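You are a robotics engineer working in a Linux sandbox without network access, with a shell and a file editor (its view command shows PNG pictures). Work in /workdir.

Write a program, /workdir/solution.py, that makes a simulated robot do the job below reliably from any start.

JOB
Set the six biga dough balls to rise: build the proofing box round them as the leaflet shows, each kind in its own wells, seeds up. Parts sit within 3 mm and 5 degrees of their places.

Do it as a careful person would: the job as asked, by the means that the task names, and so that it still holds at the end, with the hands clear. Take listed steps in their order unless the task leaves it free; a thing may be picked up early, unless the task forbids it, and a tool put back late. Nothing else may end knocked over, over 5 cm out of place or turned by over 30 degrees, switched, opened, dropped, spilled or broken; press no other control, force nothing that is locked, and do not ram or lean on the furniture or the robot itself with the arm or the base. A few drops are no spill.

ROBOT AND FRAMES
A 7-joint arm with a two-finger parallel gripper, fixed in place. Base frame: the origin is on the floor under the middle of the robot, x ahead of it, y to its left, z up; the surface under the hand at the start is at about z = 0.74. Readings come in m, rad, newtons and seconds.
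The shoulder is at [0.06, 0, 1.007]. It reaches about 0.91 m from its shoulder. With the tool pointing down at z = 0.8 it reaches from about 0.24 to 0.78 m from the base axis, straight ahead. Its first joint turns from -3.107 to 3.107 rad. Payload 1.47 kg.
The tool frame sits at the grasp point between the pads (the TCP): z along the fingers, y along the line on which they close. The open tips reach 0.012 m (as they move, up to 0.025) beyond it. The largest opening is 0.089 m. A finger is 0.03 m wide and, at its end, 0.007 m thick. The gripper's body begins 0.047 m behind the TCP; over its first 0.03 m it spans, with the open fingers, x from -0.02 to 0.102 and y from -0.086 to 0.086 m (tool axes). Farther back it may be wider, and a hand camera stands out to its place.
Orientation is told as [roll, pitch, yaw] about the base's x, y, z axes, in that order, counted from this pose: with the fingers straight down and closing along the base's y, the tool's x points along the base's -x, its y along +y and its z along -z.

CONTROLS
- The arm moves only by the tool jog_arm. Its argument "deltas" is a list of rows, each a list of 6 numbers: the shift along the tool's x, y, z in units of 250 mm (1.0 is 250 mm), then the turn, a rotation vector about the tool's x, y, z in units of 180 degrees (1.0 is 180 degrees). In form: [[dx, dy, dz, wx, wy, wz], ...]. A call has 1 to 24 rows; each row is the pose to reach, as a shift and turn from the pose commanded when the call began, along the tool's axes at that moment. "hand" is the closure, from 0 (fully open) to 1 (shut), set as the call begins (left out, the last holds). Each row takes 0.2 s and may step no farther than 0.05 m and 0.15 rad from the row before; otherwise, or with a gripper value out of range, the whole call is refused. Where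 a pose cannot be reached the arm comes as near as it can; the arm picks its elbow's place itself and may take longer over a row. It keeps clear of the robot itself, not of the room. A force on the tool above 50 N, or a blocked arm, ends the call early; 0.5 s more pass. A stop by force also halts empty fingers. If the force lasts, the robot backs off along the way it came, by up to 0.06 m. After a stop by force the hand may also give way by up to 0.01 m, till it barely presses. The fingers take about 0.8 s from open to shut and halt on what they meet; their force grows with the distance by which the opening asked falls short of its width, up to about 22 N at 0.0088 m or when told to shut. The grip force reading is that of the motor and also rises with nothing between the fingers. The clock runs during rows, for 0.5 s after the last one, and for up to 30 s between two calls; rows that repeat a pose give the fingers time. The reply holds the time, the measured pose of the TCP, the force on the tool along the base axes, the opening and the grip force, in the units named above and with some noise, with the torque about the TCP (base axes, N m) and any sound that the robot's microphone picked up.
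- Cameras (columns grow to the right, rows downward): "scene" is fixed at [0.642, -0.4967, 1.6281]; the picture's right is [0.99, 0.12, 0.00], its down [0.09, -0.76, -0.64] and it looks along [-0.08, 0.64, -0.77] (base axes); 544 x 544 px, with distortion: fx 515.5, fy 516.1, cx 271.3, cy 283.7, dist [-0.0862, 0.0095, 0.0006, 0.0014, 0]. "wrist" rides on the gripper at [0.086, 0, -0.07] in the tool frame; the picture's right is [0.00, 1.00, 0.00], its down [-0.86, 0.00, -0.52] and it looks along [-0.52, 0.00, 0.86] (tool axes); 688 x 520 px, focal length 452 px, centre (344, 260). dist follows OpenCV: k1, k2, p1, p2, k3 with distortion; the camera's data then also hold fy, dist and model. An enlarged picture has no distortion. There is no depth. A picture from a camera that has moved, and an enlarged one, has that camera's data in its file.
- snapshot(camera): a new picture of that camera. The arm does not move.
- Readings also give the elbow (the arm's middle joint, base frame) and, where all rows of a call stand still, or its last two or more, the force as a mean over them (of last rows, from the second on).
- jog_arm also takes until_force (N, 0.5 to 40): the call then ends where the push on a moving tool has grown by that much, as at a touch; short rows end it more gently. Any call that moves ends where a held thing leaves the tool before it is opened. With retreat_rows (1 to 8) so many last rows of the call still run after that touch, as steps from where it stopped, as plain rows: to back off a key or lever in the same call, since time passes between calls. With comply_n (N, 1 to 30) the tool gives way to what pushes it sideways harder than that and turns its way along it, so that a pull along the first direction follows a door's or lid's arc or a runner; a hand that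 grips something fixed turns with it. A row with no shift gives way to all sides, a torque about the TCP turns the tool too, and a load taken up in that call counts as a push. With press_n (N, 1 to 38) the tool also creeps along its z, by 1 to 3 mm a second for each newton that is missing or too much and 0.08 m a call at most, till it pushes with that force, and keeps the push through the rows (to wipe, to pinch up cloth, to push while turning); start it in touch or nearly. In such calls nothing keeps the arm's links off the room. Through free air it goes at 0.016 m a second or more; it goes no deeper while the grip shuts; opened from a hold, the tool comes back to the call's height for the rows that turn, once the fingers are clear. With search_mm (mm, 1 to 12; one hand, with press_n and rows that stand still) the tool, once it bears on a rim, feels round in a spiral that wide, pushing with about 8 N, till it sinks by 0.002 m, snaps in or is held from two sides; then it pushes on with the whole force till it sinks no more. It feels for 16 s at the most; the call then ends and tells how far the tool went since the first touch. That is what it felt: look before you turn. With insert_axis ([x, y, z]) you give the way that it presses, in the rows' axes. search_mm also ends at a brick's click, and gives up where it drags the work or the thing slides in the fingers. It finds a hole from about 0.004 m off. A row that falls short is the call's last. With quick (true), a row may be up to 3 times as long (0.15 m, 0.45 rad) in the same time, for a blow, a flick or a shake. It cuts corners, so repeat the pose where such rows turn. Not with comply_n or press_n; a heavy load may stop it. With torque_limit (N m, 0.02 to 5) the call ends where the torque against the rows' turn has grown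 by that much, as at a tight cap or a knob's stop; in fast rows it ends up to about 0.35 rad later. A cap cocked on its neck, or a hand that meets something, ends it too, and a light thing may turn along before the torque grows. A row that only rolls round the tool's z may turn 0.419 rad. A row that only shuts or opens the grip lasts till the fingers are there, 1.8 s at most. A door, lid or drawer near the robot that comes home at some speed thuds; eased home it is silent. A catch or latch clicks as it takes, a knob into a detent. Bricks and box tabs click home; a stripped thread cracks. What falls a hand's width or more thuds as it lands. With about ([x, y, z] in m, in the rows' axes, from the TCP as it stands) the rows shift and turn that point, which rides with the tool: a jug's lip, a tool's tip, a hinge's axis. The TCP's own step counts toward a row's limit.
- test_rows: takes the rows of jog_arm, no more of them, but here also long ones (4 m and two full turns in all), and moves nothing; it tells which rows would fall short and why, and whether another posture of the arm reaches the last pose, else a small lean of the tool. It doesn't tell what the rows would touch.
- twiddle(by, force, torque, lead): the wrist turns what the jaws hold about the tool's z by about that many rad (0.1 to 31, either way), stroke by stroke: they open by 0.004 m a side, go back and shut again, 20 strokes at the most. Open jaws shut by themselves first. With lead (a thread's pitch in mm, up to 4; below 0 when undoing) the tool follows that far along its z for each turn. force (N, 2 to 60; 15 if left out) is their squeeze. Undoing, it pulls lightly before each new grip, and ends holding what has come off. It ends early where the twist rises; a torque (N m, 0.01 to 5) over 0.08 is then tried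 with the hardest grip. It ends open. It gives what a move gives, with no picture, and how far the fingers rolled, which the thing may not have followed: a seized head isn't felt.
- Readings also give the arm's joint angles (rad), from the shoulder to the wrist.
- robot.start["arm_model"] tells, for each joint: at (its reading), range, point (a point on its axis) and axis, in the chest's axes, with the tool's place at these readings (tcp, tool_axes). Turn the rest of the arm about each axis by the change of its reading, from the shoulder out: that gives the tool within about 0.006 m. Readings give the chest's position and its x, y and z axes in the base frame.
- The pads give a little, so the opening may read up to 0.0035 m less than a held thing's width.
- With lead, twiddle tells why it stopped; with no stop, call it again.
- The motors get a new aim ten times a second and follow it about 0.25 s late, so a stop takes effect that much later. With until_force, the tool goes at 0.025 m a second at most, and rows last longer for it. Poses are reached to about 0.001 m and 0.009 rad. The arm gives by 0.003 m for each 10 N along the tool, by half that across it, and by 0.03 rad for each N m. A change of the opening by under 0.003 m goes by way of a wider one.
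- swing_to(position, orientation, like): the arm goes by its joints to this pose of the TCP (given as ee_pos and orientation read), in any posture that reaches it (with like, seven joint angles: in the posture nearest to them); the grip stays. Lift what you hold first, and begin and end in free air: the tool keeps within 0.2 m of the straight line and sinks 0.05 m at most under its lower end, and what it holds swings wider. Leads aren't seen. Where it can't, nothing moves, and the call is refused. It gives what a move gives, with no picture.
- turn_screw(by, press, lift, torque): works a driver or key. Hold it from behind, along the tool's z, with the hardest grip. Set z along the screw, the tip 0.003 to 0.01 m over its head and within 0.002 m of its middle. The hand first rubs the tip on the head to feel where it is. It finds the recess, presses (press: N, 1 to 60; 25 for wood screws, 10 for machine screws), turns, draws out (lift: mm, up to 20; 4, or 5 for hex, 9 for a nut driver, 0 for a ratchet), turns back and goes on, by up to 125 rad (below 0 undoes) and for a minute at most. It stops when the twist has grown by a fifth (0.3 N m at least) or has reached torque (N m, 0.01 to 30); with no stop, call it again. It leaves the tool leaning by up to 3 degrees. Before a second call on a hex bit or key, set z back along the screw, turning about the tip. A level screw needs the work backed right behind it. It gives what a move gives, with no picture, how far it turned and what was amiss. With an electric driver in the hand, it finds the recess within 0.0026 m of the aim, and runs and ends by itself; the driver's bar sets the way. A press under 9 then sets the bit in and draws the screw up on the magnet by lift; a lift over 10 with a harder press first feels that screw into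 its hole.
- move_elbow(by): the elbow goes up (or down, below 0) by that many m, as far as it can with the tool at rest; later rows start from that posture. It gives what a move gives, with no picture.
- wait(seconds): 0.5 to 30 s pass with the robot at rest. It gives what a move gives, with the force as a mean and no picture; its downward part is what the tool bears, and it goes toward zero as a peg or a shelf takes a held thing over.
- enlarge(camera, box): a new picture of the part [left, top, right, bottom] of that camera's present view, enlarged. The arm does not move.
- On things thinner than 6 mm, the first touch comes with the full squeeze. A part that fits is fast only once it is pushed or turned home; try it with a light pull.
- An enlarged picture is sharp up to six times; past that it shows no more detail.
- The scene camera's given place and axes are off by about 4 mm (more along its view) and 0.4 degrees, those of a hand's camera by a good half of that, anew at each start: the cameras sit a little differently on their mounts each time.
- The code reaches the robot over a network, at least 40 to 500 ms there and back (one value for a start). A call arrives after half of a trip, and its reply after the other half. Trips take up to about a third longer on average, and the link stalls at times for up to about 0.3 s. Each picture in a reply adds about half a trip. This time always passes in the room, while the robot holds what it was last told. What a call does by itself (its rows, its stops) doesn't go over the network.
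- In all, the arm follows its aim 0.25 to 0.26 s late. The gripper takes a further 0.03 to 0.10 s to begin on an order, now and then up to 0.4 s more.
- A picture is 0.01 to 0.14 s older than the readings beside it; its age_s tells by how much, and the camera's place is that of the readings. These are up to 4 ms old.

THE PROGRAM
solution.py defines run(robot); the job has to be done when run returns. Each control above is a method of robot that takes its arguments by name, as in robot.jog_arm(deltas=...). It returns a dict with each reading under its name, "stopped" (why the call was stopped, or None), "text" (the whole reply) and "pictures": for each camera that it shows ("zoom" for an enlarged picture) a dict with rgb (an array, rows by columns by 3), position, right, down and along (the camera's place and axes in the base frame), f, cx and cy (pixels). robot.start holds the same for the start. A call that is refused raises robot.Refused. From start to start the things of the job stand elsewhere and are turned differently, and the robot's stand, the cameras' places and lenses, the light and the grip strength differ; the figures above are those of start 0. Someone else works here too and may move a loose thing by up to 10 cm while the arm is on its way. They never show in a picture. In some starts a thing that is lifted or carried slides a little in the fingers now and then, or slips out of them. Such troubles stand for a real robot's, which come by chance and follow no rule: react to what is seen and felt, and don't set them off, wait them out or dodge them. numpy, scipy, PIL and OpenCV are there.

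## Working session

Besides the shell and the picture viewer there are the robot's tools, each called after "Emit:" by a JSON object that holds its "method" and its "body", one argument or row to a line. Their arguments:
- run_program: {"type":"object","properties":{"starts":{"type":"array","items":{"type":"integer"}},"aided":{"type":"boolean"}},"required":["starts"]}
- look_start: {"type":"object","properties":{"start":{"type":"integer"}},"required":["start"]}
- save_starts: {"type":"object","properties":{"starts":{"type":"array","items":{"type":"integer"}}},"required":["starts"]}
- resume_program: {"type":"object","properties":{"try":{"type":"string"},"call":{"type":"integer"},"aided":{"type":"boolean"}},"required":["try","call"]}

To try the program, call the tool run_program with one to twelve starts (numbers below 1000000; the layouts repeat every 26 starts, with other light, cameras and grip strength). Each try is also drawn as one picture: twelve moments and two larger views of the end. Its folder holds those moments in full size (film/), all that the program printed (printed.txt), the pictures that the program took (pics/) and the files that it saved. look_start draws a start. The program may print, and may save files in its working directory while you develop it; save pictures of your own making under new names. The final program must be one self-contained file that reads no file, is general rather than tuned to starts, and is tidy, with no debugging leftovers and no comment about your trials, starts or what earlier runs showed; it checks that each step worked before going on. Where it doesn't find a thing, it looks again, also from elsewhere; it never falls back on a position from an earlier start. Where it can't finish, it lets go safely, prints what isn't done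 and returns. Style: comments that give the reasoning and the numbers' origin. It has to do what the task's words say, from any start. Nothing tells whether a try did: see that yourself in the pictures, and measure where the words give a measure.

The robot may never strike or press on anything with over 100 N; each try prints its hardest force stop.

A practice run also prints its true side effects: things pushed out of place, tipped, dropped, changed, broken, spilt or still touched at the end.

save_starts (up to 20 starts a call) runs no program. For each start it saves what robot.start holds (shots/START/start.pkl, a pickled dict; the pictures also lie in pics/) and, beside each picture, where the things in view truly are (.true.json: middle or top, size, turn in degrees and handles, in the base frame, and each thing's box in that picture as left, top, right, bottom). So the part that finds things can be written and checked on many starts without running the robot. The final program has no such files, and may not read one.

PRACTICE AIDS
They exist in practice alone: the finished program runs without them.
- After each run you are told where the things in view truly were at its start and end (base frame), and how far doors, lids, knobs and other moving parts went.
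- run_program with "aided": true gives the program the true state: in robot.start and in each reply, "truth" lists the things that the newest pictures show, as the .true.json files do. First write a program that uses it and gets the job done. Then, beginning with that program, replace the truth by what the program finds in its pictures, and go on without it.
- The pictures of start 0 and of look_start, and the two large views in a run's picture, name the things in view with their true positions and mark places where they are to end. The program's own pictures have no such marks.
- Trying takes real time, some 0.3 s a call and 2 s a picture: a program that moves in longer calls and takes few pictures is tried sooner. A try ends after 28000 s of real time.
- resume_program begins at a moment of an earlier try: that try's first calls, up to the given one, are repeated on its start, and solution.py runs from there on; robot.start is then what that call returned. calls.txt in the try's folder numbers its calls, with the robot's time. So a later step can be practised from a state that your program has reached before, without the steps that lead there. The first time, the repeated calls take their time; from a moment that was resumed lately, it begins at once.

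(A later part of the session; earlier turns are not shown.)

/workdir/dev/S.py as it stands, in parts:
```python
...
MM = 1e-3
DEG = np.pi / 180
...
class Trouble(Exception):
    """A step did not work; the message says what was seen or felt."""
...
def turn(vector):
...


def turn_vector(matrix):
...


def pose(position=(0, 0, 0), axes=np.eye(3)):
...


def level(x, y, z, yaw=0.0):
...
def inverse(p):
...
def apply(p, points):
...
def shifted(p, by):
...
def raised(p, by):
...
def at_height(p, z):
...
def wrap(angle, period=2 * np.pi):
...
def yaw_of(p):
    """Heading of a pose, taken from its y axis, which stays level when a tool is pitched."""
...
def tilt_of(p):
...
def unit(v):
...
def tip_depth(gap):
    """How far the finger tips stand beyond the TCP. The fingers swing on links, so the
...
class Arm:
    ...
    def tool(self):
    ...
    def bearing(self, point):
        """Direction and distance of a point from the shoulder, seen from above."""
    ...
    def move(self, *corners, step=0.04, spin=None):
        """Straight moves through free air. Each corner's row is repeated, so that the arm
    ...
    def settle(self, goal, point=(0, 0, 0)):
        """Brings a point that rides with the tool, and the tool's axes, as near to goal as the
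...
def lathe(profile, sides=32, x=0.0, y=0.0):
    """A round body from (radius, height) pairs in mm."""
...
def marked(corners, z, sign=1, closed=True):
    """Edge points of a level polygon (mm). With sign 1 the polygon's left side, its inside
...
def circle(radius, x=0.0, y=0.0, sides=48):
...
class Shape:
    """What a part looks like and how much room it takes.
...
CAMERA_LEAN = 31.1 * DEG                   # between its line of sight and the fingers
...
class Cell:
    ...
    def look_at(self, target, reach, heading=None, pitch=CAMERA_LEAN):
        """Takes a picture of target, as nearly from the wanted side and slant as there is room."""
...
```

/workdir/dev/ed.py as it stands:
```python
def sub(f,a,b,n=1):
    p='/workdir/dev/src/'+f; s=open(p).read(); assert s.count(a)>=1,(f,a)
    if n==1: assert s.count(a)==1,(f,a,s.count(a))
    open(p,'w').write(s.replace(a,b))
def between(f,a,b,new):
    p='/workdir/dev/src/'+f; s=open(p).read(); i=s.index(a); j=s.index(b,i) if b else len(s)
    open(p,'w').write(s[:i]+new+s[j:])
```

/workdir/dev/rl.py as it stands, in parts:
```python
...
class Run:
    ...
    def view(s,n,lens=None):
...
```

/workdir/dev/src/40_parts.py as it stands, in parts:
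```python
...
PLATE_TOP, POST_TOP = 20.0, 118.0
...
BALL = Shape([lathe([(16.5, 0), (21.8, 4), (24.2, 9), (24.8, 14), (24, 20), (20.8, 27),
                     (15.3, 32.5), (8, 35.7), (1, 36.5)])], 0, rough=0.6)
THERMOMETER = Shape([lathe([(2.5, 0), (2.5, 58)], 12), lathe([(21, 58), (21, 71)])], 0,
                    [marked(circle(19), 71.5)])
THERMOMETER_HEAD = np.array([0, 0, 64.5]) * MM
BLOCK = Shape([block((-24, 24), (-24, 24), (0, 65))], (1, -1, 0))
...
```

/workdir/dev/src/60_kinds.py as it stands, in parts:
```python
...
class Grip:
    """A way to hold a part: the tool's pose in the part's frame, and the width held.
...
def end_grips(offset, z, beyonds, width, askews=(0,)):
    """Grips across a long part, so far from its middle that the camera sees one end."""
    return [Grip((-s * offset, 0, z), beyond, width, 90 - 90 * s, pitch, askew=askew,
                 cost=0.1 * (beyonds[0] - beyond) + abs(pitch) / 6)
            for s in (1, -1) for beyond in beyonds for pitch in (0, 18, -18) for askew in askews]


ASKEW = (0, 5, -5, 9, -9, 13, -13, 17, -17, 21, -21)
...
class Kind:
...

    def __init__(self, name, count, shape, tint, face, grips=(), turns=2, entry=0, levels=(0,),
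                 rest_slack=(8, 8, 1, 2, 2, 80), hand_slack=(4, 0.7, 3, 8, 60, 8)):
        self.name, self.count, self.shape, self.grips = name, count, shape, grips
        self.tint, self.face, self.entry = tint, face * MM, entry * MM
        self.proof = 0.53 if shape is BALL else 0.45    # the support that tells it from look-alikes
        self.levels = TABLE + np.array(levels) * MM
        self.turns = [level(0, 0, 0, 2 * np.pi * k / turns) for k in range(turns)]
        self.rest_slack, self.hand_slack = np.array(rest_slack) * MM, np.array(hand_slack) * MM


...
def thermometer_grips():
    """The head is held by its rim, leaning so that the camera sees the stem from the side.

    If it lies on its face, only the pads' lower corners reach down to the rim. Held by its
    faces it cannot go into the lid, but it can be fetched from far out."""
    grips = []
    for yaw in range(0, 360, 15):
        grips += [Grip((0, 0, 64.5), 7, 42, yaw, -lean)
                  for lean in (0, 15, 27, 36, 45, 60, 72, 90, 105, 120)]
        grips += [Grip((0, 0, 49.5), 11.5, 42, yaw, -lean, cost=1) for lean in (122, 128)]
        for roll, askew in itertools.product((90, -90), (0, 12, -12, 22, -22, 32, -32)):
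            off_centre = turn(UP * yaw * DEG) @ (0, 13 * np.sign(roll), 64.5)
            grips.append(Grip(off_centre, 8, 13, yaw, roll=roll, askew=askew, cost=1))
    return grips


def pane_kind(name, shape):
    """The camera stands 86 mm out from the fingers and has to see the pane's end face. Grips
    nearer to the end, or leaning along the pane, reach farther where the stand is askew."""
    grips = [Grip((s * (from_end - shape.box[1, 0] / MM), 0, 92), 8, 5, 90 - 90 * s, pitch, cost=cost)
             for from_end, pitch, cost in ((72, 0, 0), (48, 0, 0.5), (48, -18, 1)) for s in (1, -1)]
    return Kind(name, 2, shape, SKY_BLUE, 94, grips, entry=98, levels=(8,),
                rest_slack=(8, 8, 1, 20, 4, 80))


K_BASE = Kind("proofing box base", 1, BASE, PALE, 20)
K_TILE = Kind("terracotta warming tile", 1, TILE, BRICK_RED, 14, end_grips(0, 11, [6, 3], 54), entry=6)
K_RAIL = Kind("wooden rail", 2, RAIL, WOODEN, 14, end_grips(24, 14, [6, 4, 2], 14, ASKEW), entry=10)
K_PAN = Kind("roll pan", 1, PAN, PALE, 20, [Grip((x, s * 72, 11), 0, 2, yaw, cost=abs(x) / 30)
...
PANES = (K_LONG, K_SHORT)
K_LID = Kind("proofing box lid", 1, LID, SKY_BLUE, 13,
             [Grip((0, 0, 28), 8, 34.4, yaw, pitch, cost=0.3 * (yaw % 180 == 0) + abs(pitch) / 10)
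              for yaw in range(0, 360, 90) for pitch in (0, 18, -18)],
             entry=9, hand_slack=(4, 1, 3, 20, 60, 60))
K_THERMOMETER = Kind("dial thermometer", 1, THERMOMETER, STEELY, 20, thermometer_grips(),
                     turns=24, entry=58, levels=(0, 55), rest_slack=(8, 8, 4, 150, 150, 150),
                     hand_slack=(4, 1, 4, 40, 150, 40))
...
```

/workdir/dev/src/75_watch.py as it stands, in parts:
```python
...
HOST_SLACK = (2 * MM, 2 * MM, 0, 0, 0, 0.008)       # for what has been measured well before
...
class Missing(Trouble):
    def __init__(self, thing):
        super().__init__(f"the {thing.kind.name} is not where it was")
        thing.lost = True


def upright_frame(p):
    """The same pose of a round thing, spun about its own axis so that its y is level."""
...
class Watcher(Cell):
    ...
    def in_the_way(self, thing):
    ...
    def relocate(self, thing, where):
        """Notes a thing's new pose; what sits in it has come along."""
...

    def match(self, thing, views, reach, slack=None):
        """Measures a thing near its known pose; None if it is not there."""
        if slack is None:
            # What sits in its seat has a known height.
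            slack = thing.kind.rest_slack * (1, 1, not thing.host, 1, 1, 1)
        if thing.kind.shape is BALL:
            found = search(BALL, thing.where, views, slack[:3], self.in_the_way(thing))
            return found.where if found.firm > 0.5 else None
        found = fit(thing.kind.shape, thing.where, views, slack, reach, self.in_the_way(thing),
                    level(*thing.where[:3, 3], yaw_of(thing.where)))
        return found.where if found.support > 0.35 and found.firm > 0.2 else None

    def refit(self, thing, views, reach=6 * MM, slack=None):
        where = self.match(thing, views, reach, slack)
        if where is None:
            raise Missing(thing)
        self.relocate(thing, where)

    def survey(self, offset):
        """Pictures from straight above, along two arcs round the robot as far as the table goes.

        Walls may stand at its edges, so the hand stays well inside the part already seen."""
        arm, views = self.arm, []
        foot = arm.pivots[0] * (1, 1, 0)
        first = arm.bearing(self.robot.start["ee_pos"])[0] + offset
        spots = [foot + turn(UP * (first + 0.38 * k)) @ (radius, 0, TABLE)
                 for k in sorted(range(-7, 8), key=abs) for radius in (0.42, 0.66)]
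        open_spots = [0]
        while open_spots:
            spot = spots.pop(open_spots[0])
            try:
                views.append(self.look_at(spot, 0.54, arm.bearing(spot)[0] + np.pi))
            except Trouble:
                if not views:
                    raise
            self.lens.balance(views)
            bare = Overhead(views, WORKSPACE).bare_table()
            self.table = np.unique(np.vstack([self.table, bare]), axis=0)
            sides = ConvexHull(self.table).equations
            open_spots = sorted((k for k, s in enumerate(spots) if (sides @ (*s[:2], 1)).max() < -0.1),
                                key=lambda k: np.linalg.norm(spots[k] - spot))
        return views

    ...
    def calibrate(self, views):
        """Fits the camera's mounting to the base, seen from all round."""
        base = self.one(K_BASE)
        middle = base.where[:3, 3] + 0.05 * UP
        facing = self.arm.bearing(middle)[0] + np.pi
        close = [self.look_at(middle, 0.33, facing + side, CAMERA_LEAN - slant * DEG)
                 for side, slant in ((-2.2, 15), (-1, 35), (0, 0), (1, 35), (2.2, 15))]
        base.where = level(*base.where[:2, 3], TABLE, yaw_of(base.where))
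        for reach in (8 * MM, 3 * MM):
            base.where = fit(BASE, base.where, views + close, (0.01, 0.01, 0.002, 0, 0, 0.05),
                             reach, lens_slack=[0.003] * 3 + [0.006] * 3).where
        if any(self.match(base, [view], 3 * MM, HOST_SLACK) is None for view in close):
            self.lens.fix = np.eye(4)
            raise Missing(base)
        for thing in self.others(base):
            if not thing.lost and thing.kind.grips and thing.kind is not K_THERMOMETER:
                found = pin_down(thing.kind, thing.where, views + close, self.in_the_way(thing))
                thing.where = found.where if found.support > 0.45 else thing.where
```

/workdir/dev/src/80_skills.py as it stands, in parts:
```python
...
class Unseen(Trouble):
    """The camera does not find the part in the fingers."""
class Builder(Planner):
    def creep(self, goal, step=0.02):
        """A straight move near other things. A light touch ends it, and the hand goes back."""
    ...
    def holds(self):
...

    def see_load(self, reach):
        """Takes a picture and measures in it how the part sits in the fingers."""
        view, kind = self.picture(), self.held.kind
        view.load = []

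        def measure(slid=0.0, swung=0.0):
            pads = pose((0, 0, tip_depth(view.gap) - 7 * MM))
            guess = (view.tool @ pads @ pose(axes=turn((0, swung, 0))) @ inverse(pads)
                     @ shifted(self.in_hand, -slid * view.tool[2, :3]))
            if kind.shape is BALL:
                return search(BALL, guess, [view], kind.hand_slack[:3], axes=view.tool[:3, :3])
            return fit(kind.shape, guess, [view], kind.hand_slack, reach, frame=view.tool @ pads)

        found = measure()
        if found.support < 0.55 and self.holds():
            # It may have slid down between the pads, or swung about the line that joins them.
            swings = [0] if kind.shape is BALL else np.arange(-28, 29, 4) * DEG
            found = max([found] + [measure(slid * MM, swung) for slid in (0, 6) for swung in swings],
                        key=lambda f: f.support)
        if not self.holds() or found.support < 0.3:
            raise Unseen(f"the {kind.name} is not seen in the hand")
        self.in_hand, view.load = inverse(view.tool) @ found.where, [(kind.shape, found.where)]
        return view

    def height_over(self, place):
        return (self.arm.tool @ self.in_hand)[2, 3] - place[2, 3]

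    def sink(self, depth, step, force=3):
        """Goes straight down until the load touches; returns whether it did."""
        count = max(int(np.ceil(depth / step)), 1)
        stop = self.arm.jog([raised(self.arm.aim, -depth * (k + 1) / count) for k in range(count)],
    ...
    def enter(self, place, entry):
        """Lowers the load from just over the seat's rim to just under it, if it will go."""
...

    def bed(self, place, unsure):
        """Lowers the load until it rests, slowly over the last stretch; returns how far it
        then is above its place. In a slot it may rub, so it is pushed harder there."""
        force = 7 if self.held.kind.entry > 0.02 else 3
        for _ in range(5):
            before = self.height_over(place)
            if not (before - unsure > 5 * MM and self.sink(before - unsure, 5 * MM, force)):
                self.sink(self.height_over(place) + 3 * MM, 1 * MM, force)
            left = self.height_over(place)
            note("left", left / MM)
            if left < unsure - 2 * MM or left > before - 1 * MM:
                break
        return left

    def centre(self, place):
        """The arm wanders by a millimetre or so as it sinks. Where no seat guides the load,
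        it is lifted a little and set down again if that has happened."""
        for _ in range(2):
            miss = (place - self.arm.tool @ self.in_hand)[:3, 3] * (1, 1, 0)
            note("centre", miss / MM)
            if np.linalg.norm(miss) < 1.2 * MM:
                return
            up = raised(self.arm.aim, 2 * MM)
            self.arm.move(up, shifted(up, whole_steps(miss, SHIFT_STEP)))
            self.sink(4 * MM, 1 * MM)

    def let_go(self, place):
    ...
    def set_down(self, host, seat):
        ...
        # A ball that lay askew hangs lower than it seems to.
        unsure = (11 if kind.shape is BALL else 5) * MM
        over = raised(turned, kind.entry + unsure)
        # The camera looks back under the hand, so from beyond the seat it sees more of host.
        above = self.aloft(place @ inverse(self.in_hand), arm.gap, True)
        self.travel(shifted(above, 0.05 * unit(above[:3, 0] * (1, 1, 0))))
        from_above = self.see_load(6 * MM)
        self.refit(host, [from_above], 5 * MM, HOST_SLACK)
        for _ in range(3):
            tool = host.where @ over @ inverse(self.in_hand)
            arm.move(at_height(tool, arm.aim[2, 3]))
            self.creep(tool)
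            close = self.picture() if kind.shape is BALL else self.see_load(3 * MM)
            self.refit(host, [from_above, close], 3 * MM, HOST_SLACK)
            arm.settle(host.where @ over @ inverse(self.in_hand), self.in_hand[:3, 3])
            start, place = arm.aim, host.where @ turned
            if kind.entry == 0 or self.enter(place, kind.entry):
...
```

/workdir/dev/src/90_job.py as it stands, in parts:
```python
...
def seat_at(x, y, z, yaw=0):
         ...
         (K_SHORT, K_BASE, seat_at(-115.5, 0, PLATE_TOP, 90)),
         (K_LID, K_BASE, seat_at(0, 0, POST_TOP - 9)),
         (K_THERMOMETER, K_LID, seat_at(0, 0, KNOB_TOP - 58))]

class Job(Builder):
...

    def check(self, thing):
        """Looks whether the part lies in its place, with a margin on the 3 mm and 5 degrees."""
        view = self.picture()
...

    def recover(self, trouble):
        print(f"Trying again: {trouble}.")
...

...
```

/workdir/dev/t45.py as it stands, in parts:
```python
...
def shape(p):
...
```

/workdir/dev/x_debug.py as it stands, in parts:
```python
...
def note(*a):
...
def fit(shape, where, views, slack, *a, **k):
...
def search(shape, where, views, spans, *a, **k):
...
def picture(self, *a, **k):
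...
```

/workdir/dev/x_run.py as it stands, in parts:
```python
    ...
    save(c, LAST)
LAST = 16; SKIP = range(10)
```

View /workdir/v/a.png

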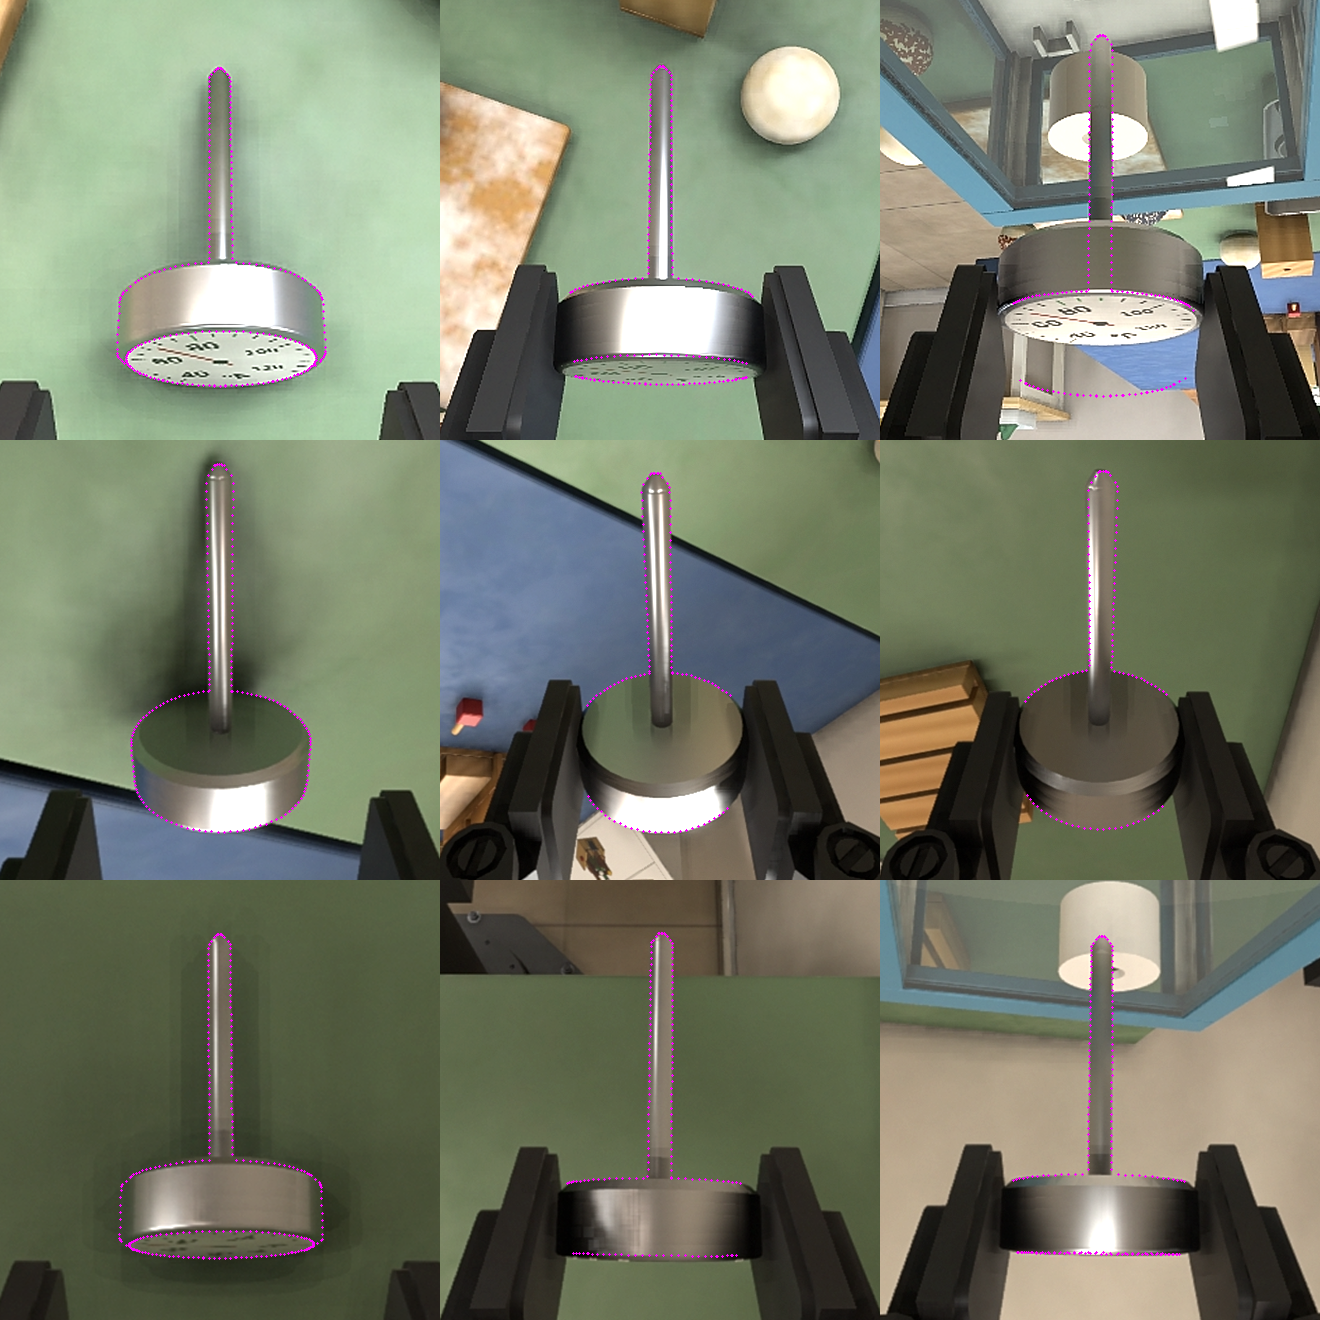

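```bash
cd /workdir/dev && python3 - <<'E'
from ed import *
sub('40_parts.py','''THERMOMETER = Shape([lathe([(2.5, 0), (2.5, 58)], 12), lathe([(21, 58), (21, 71)])], 0,
                    [marked(circle(19), 71.5)])
THERMOMETER_HEAD = np.array([0, 0, 64.5]) * MM''','''THERMOMETER = Shape([lathe([(0.9, 0), (2.5, 2.3), (2.5, 58.5)], 16),
                     lathe([(19.6, 58.5), (21, 60), (21, 70.5), (19.2, 71.8)], 48)],
                    0, shades=[marked(circle(19.1), 71.8)])
THERMOMETER_HEAD = np.array([0, 0, 65]) * MM''')
E
cd .. && python3 dev/build.py dev/x_debug.py dev/x_run.py
cat > dev/inh.py <<'E'
from rl import *
import sys
# in-hand poses through a run: position of the part's grip point and pitch, per picture
for run in sys.argv[1:]:
    r=Run(run); last=None; out=[]
    for e in r.V:
        fs=[f for f in r.fits if f[4]==[e[1]] and np.linalg.norm(f[7][:3,3]-e[2][:3,3])<.03 and np.allclose(f[7][:3,:3],e[2][:3,:3],atol=1e-6) and f[1]!='BALL']
        if not fs: continue
        f=max(fs,key=lambda f:f[6]); ih=inverse(e[2])@f[3]; g=inverse(e[2])@fs[0][2]
        P=pose((0,0,tip_depth(e[3])-.007)); d=inverse(P)@ih@inverse(g)@P
        print(run,e[1],f[1],'gap %.1f'%(e[3]/MM),d[:3,3]/MM,turn_vector(d)/MM,'%.2f'%f[6],len(fs))
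E
python3 dev/inh.py 023_start26 023_start33 023_start44 023_start49 | grep -v THERM | awk '{$1=substr($1,10)}1'
cat > dev/t46.py <<'E'
from t32 import *
r=Run('023_start49'); v=r.view(188); v0=r.view(183)
g=v.tool@inverse(v0.tool)@[e for e in r.fits if e[4]==[183]][0][2]; c=pose(apply(g,THERMOMETER_HEAD),v.tool[:3,:3])
fs=[S.fit(THERMOMETER,c@pose((dx,0,dx),turn((0,a*DEG,0)))@inverse(c)@g,[v],(.004,.001,.004,.02,.15,.02),3*MM,frame=c) for a in range(-20,21,5) for dx in(-.003,0,.003,.006)]
fs.sort(key=lambda f:-f.support)
for f in fs[:12]:
    ih=inverse(v.tool)@f.where; print(apply(ih,THERMOMETER_HEAD)/MM,ih[:3,3]/MM,'%.1f'%(np.arctan2(ih[0,2],-ih[2,2])/DEG),'%.2f'%f.support)
E
python3 dev/t46.py
```

```text
26 34 LONG_PANE gap 4.8 [-1.09 0.33 1.86] [7.74 9.09 0.91] 0.97 1
26 37 LONG_PANE gap 4.8 [-0.79 0.1 2.04] [-3.37 2.8 -0.26] 0.97 1
26 40 LONG_PANE gap 4.8 [ 0.19 0.02 -0.24] [-1.66 -0.87 0.04] 0.97 1
26 59 LONG_PANE gap 4.5 [-0.65 0.2 1.95] [-0.59 4.17 3.3 ] 1.00 1
26 62 LONG_PANE gap 4.5 [0.19 0.06 0.41] [ 2.57 -1.21 0.89] 0.97 1
26 65 LONG_PANE gap 4.5 [-0.8 -0.58 1.59] [-2.97 3. -2.46] 0.96 1
26 86 SHORT_PANE gap 4.5 [-0.95 1.34 2.38] [14.07 9.37 1.49] 1.00 1
26 90 SHORT_PANE gap 4.5 [ 0.75 -1.02 1.46] [-6.67 2.14 -1.82] 0.98 1
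26 93 SHORT_PANE gap 4.5 [-0.31 0.15 0.53] [-0.02 1.9 1.76] 1.00 1
26 113 SHORT_PANE gap 4.7 [-0.38 0.06 2.6 ] [4.54 5.3 4.41] 0.96 1
26 116 SHORT_PANE gap 4.7 [0.13 1.11 2.31] [ 0.09 26.55 -1.69] 0.89 1
26 119 SHORT_PANE gap 4.7 [-0.33 0.15 -1. ] [ -1.58 -24.88 -1.4 ] 0.99 1
26 138 LID gap 34.2 [-0.16 -0.19 0.59] [-0.13 -6.73 0.66] 0.83 1
26 141 LID gap 34.2 [-0.64 2.42 -0.29] [ 3.66 -0.99 -0.4 ] 0.73 1
26 144 LID gap 34.2 [ 0.26 1.09 -0.62] [6.16 5.46 2.76] 0.69 1
33 38 LONG_PANE gap 5.0 [-0.35 0.4 1.83] [ 4.92 5.13 -2.1 ] 1.00 1
33 41 LONG_PANE gap 5.0 [-1.49 -0.53 1.66] [ 0.73 2.39 -0.83] 0.97 1
33 44 LONG_PANE gap 5.0 [-0.11 0.08 0.56] [-1.21 3.07 1.79] 0.97 1
33 65 LONG_PANE gap 5.1 [-0.39 0.84 2.17] [ 6.9 4.79 -1.31] 1.00 1
33 69 LONG_PANE gap 5.1 [-1.53 -0.96 2.96] [-0.16 4.29 -0.71] 0.98 1
33 72 LONG_PANE gap 5.1 [0.34 0.25 0.09] [-0.82 -0.81 1.55] 0.98 1
33 90 SHORT_PANE gap 5.0 [-0.22 0.74 2.23] [5.48 4.03 0.84] 1.00 1
33 93 SHORT_PANE gap 5.0 [-0.55 -0.33 1. ] [-2.14 1.91 -0.14] 0.99 1
33 96 SHORT_PANE gap 5.0 [ 0.21 -0.31 0.1 ] [-2.14 0.15 0.79] 1.00 1
33 117 SHORT_PANE gap 4.9 [-0.7 0.6 2.58] [9.56 3.03 1.72] 1.00 1
33 120 SHORT_PANE gap 4.9 [ 0.16 -0.98 0.21] [-2. -0.29 -3.42] 1.00 1
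33 123 SHORT_PANE gap 4.9 [0.03 0.24 0.67] [-1.87 0.93 1.86] 1.00 1
33 143 LID gap 33.8 [0.3 0.35 0.56] [ 2.25 -6.82 0.98] 0.78 1
33 146 LID gap 33.8 [ 0.4 0.61 -0.25] [ 5.13 -0.05 0.87] 0.65 1
33 149 LID gap 33.8 [-0. 0.62 -0.11] [1.82 1.8 0.1 ] 0.68 1
33 165 LID gap 33.9 [ 0.03 0.38 -2.72] [-2.02 14.03 1.86] 0.65 1
33 167 LID gap 33.9 [-0.21 0.95 1.37] [ 5.5 -16.55 0. ] 0.68 1
33 170 LID gap 33.9 [ 0.01 0.41 -0.47] [1.88 0.6 1.76] 0.67 1
33 186 LID gap 33.9 [ 0.42 -1.52 -0.59] [-9.38 6.68 -4.62] 0.74 1
44 52 LONG_PANE gap 4.9 [-0.66 0.53 1.28] [0.14 4.38 1.89] 0.99 1
44 54 LONG_PANE gap 4.9 [-0.12 -0.17 1.6 ] [ 0.4 34.44 1.22] 0.98 1
44 57 LONG_PANE gap 4.9 [-0.09 0.2 0.86] [-0.24 1.9 1.37] 0.98 1
44 90 LONG_PANE gap 4.7 [-0.47 -0.31 0.61] [-0.89 1.91 2.16] 1.00 1
44 92 LONG_PANE gap 4.7 [-0.43 -0.25 1.92] [1.66 4.22 2. ] 0.97 1
44 95 LONG_PANE gap 4.7 [-0.17 -0.06 1.75] [-0.41 2.62 -0.49] 0.97 1
44 173 SHORT_PANE gap 4.8 [-0.54 -0.55 1.19] [ 1.22 0.82 -2.08] 1.00 1
44 175 SHORT_PANE gap 4.8 [-1.31 0.44 6.86] [-0.91 24.88 2.32] 1.00 1
44 178 SHORT_PANE gap 4.8 [-0.48 0.32 1.88] [1.55 2.69 1.74] 0.97 1
49 43 LONG_PANE gap 5.1 [-0.98 0.58 3.37] [17.32 3.71 -2.07] 0.99 1
49 46 LONG_PANE gap 4.7 [-1.09 -0.06 2.44] [-0.67 14.4 0.22] 0.92 1
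49 49 LONG_PANE gap 4.7 [0.15 0.03 0.23] [-1.26 2.07 0.29] 0.92 1
49 67 LONG_PANE gap 4.8 [ 0.65 -0.81 1.19] [-2.86 13.41 0.98] 0.98 1
49 70 LONG_PANE gap 4.8 [-0.2 0.22 0.9 ] [-0.22 -0.42 1.05] 1.00 1
49 73 LONG_PANE gap 4.8 [ 0.48 -0.22 -0.06] [ 0.05 -0.25 -0.28] 1.00 1
49 101 SHORT_PANE gap 4.6 [ 0.22 -0.23 6.32] [ 4.53 17.74 -0.79] 0.99 1
49 104 SHORT_PANE gap 4.6 [-1.07 0.08 1.56] [-1.66 2.47 -0.49] 0.98 1
49 107 SHORT_PANE gap 4.6 [-0.27 -0.1 0.37] [1.49 1.35 0.74] 0.97 1
49 125 SHORT_PANE gap 4.9 [0.15 0.46 0.03] [9.05 1.77 0.07] 0.99 1
49 127 SHORT_PANE gap 4.9 [-1.25 -0.96 1.6 ] [-2.55 10.58 0.78] 0.89 1
49 130 SHORT_PANE gap 4.9 [ 0.71 0.01 -1.45] [-3. -9.56 0.26] 0.98 1
49 160 LID gap 34.0 [-0.17 0.06 0.85] [ 1.49 -9.49 0.62] 0.80 1
49 163 LID gap 34.0 [-0.95 -0.23 -0.03] [1.7 0.56 0.07] 0.71 1
49 166 LID gap 34.0 [ 0.01 0.47 -0.57] [ 0.22 1.8 -1.49] 0.63 1
[ 7.98 -0.7  22.34] [41.21 -0.62 78.2 ] -30.7 0.75
[ 1.93 -0.55 28.56] [40.62 -0.63 80.79] -36.5 0.72
[ 7.46 -0.64 20.89] [33.99 -0.59 80.22] -24.1 0.68
[ 9.09 -0.65 17.06] [31.97 -0.6  77.9 ] -20.6 0.68
[-0.2  -0.46 32.54] [55.03 -0.96 66.82] -58.2 0.67
[-0.3  -0.46 32.7 ] [55.02 -0.94 66.82] -58.3 0.67
[ 6.96 -0.61 21.97] [34.44 -0.61 80.87] -25.0 0.65
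[10.6  -0.63 12.98] [28.87 -0.61 75.36] -16.3 0.62
[-5.76 -0.36 26.23] [45.22 -0.88 66.56] -51.7 0.61
[ 3.61 -0.57 25.09] [45.97 -0.73 74.38] -40.7 0.56
[-3.53 -0.42 14.02] [40.46 -0.84 61.87] -42.6 0.53
[-1.11 -0.69 17.02] [38.02 -0.62 68.93] -37.0 0.53
```

```bash
cd /workdir/dev && python3 - <<'E'
from ed import *
# deeper grips
sub('60_kinds.py','''0, 92), 8, 5, 90 - 90 * s, pitch, cost=cost)''','''0, 92), 18, 5, 90 - 90 * s, pitch, cost=cost)''')
sub('60_kinds.py','end_grips(0, 11, [6, 3], 54)','end_grips(0, 11, [7, 4], 54)')
sub('60_kinds.py','end_grips(24, 14, [6, 4, 2], 14, ASKEW)','end_grips(24, 14, [10, 7, 4], 14, ASKEW)')
sub('60_kinds.py','cost=0.1 * (beyonds[0] - beyond)','cost=0.2 * (beyonds[0] - beyond)')
sub('60_kinds.py','[Grip((0, 0, 28), 8, 34.4, yaw, pitch, cost=0.3 * (yaw % 180 == 0) + abs(pitch) / 10)','[Grip((0, 0, 28), 10.5 - abs(pitch) / 6, 34.4, yaw, pitch,\n                   cost=0.3 * (yaw % 180 == 0) + abs(pitch) / 10)')
sub('60_kinds.py','''        grips += [Grip((0, 0, 64.5), 7, 42, yaw, -lean)
                  for lean in (0, 15, 27, 36, 45, 60, 72, 90, 105, 120)]''','''        grips += [Grip((0, 0, 65), beyond, 42, yaw, -lean, cost=(11 - beyond) / 4)
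                  for lean in (0, 15, 27, 36, 45, 60, 72, 90, 105, 120) for beyond in (11, 7)]''')
sub('60_kinds.py','(0, 13 * np.sign(roll), 64.5)','(0, 13 * np.sign(roll), 65)')
sub('60_kinds.py','KNOB_TOP - 58','KNOB_TOP - 58.5') if 0 else None
sub('90_job.py','KNOB_TOP - 58))','KNOB_TOP - 58.5))')
sub('60_kinds.py','entry=58,','entry=58.5,')
between('80_skills.py','    def see_load','    def height_over','''    def see_load(self, reach):
        """Takes a picture and measures in it how the part sits in the fingers."""
        view, kind = self.picture(), self.held.kind
        view.load, last = [], view.tool @ self.in_hand
        pads = view.tool @ pose((0, 0, tip_depth(view.gap) - 10 * MM))

        def measure(slid, swung):
            """A match from one first guess, rated lower the less likely its movement is."""
            guess = raised(pads @ pose(axes=turn((0, swung * DEG, 0))) @ inverse(pads) @ last, -slid * MM)
            if kind.shape is BALL:
                found = search(BALL, guess, [view], kind.hand_slack[:3], axes=pads[:3, :3])
            else:
                found = fit(kind.shape, guess, [view], kind.hand_slack, reach, frame=pads)
            moved = found.where @ inverse(last)
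            shift = (apply(moved, pads[:3, 3]) - pads[:3, 3]) / MM
            doubt = np.linalg.norm(shift * (1, 1, 0.2)) + 0.4 * np.linalg.norm(turn_vector(moved)) / DEG
            return found.support - 0.01 * doubt, found

        # It may have slid down between the pads, or swung about the line that joins them.
        rated = [measure(0, 0)]
        for swings, enough in (((0,), 0.85), ((-5, 5), 0.7), ((-28, -22, -16, -10, 10, 16, 22, 28), 0.5)):
            if max(score for score, _ in rated) < enough and not (kind.shape is BALL and any(swings)):
                rated += [measure(slid, swung) for slid in (0, 4, 8, 12) for swung in swings]
        found = max(rated, key=lambda r: r[0])[1]
        if not self.holds() or found.support < 0.3:
            raise Unseen(f"the {kind.name} is not seen in the hand")
        self.in_hand, view.load = inverse(view.tool) @ found.where, [(kind.shape, found.where)]
        return view

''')
between('80_skills.py','    def bed(self','    def centre','''    def bed(self, place, unsure):
        """Lowers the load until it rests, slowly over the last stretch; returns how far it
        then is above its place. A pane rubs in its slots, so it is pushed harder."""
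        force = 7 if self.held.kind in PANES else 3
        for _ in range(5):
            before = self.height_over(place)
            if not (before - unsure > 5 * MM and self.sink(before - unsure, 5 * MM, force)):
                self.sink(self.height_over(place) + 3 * MM, 1 * MM, force)
            left = self.height_over(place)
            note("left", left / MM)
            if left < unsure - 2 * MM or left > before - 1 * MM:
                break
        return left

''')
between('80_skills.py','        for _ in range(3):\n            tool = host.where @ over',None,'''        # The picture tells least well how far the load is from the camera, so further tries
        # are made a little nearer and farther.
        for aside in np.array([0, 1, -1]) * kind.doubt:
            tool = host.where @ over @ inverse(self.in_hand)
            arm.move(at_height(tool, arm.aim[2, 3]))
            self.creep(tool)
            close = self.picture() if kind.shape is BALL else self.see_load(3 * MM)
            self.refit(host, [from_above, close], 3 * MM, HOST_SLACK)
            tool = host.where @ over @ inverse(self.in_hand)
            arm.settle(shifted(tool, aside * unit(tool[:3, 0] * (1, 1, 0))), self.in_hand[:3, 3])
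            start, place = arm.aim, host.where @ turned
            if kind.entry == 0 or self.enter(place, kind.entry):
                # With half of its stem in the hole, the thermometer slides home by itself.
                allowed = kind.entry / 2 if kind is K_THERMOMETER else unsure - 2 * MM
                if self.bed(place, unsure + (kind is K_LID) * 2 * MM) < allowed + (kind is K_LID) * 2 * MM:
                    if kind.entry == 0 or kind is K_LID:
                        self.centre(place)
                    thing.host, thing.seat = host, seat
                    return self.let_go(place)
            arm.move(start, step=0.02)
        raise Trouble(f"the {kind.name} does not go in")


'''.replace("self.bed(place, unsure + (kind is K_LID) * 2 * MM) < allowed + (kind is K_LID) * 2 * MM","self.bed(place, unsure) < allowed"))
sub('90_job.py','seat_at(0, 0, POST_TOP - 9)','seat_at(0, 0, POST_TOP - 8)')
sub('60_kinds.py','entry=9, hand_slack','entry=8, hand_slack')
sub('60_kinds.py','''turns=2, entry=0, levels=(0,),
''','''turns=2, entry=0, doubt=0.7,
                 levels=(0,),
''')
sub('60_kinds.py','''        self.tint, self.face, self.entry = tint, face * MM, entry * MM''','''        self.tint, self.face, self.entry, self.doubt = tint, face * MM, entry * MM, doubt * MM''')
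sub('60_kinds.py','entry=58.5,','entry=58.5, doubt=3,')
# a wider look before a thing counts as missing
between('75_watch.py','    def refit(self','    def survey','''    def refit(self, thing, views, reach=6 * MM, slack=None):
        """Measures a thing anew; if it is not quite where it was, looks round there first."""
        where = self.match(thing, thing.where, views, reach, slack)
        if where is None:
            near = search(thing.kind.shape, thing.where, views[-1:], (0.014, 0.014, 0),
                          self.in_the_way(thing), finest=1 * MM)
            where = self.match(thing, near.where, views[-1:], reach, sure=0.2)
        if where is None:
            raise Missing(thing)
        self.relocate(thing, where)

''')
between('75_watch.py','    def match(self','    def refit','''    def match(self, thing, where, views, reach, slack=None, sure=0.0):
        """Measures a thing near a pose; None if it is not there. sure asks for more support."""
        if slack is None:
            # What sits in its seat has a known height.
            slack = thing.kind.rest_slack * (1, 1, not thing.host, 1, 1, 1)
        if thing.kind.shape is BALL:
            found = search(BALL, where, views, slack[:3], self.in_the_way(thing))
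            return found.where if found.firm > 0.5 + sure / 2 else None
        found = fit(thing.kind.shape, where, views, slack, reach, self.in_the_way(thing),
                    level(*where[:3, 3], yaw_of(where)))
        return found.where if found.support > 0.4 + sure and found.firm > 0.2 + sure else None

''')
sub('75_watch.py','self.match(base, [view], 3 * MM, HOST_SLACK)','self.match(base, base.where, [view], 3 * MM, HOST_SLACK)')
between('90_job.py','    def check(self','    def recover','''    def misfit(self, thing, views):
        """What is wrong with how a part sits, if anything, with a margin on the 3 mm and 5 degrees."""
        self.refit(thing.host, views, 3 * MM, HOST_SLACK)
        place = thing.host.where @ thing.seat
        slack = thing.kind.rest_slack * (1, 1, 3 * (len(views) > 1), 1, 1, 1)
        self.refit(thing, views, slack=slack)
        off = inverse(place) @ thing.where
        skew = abs(wrap(yaw_of(off), np.pi)) if len(thing.kind.turns) == 2 else 0
        note("check", off[:3, 3] / MM, skew / DEG, tilt_of(off) / DEG)
        if np.hypot(*off[:2, 3]) > 2.3 * MM or abs(off[2, 3]) > 2.5 * MM or skew > 2 * DEG:
            return f"the {thing.kind.name} lies {np.linalg.norm(off[:3, 3]) / MM:.1f} mm off"

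    def check(self, thing):
        """Looks whether the part lies in its place: from where the hand is and, if that
        leaves a doubt, from two sides."""
        place = thing.where
        try:
            if not self.misfit(thing, [self.picture()]):
                return
        except Missing as trouble:
            trouble.thing.lost = False
        self.relocate(thing, place)
        middle = apply(place, thing.kind.shape.middle)
        facing = self.arm.bearing(middle)[0] + np.pi
        fault = self.misfit(thing, [self.look_at(middle, 0.28, facing + side, CAMERA_LEAN - 20 * DEG)
                                    for side in (-1.2, 1.2)])
        if fault:
            raise Trouble(fault)

''')
sub('75_watch.py','        thing.lost = True\n\n\ndef upright','        self.thing, thing.lost = thing, True\n\n\ndef upright')
E
cd .. ; sed -i 's/LAST = 16; SKIP = range(10)/LAST = 16; SKIP = ()/' dev/x_run.py; python3 dev/build.py dev/x_debug.py dev/x_run.py; python3 -c "import sys; sys.path.insert(0,'dev'); import S"
```

```text
(no output)
```

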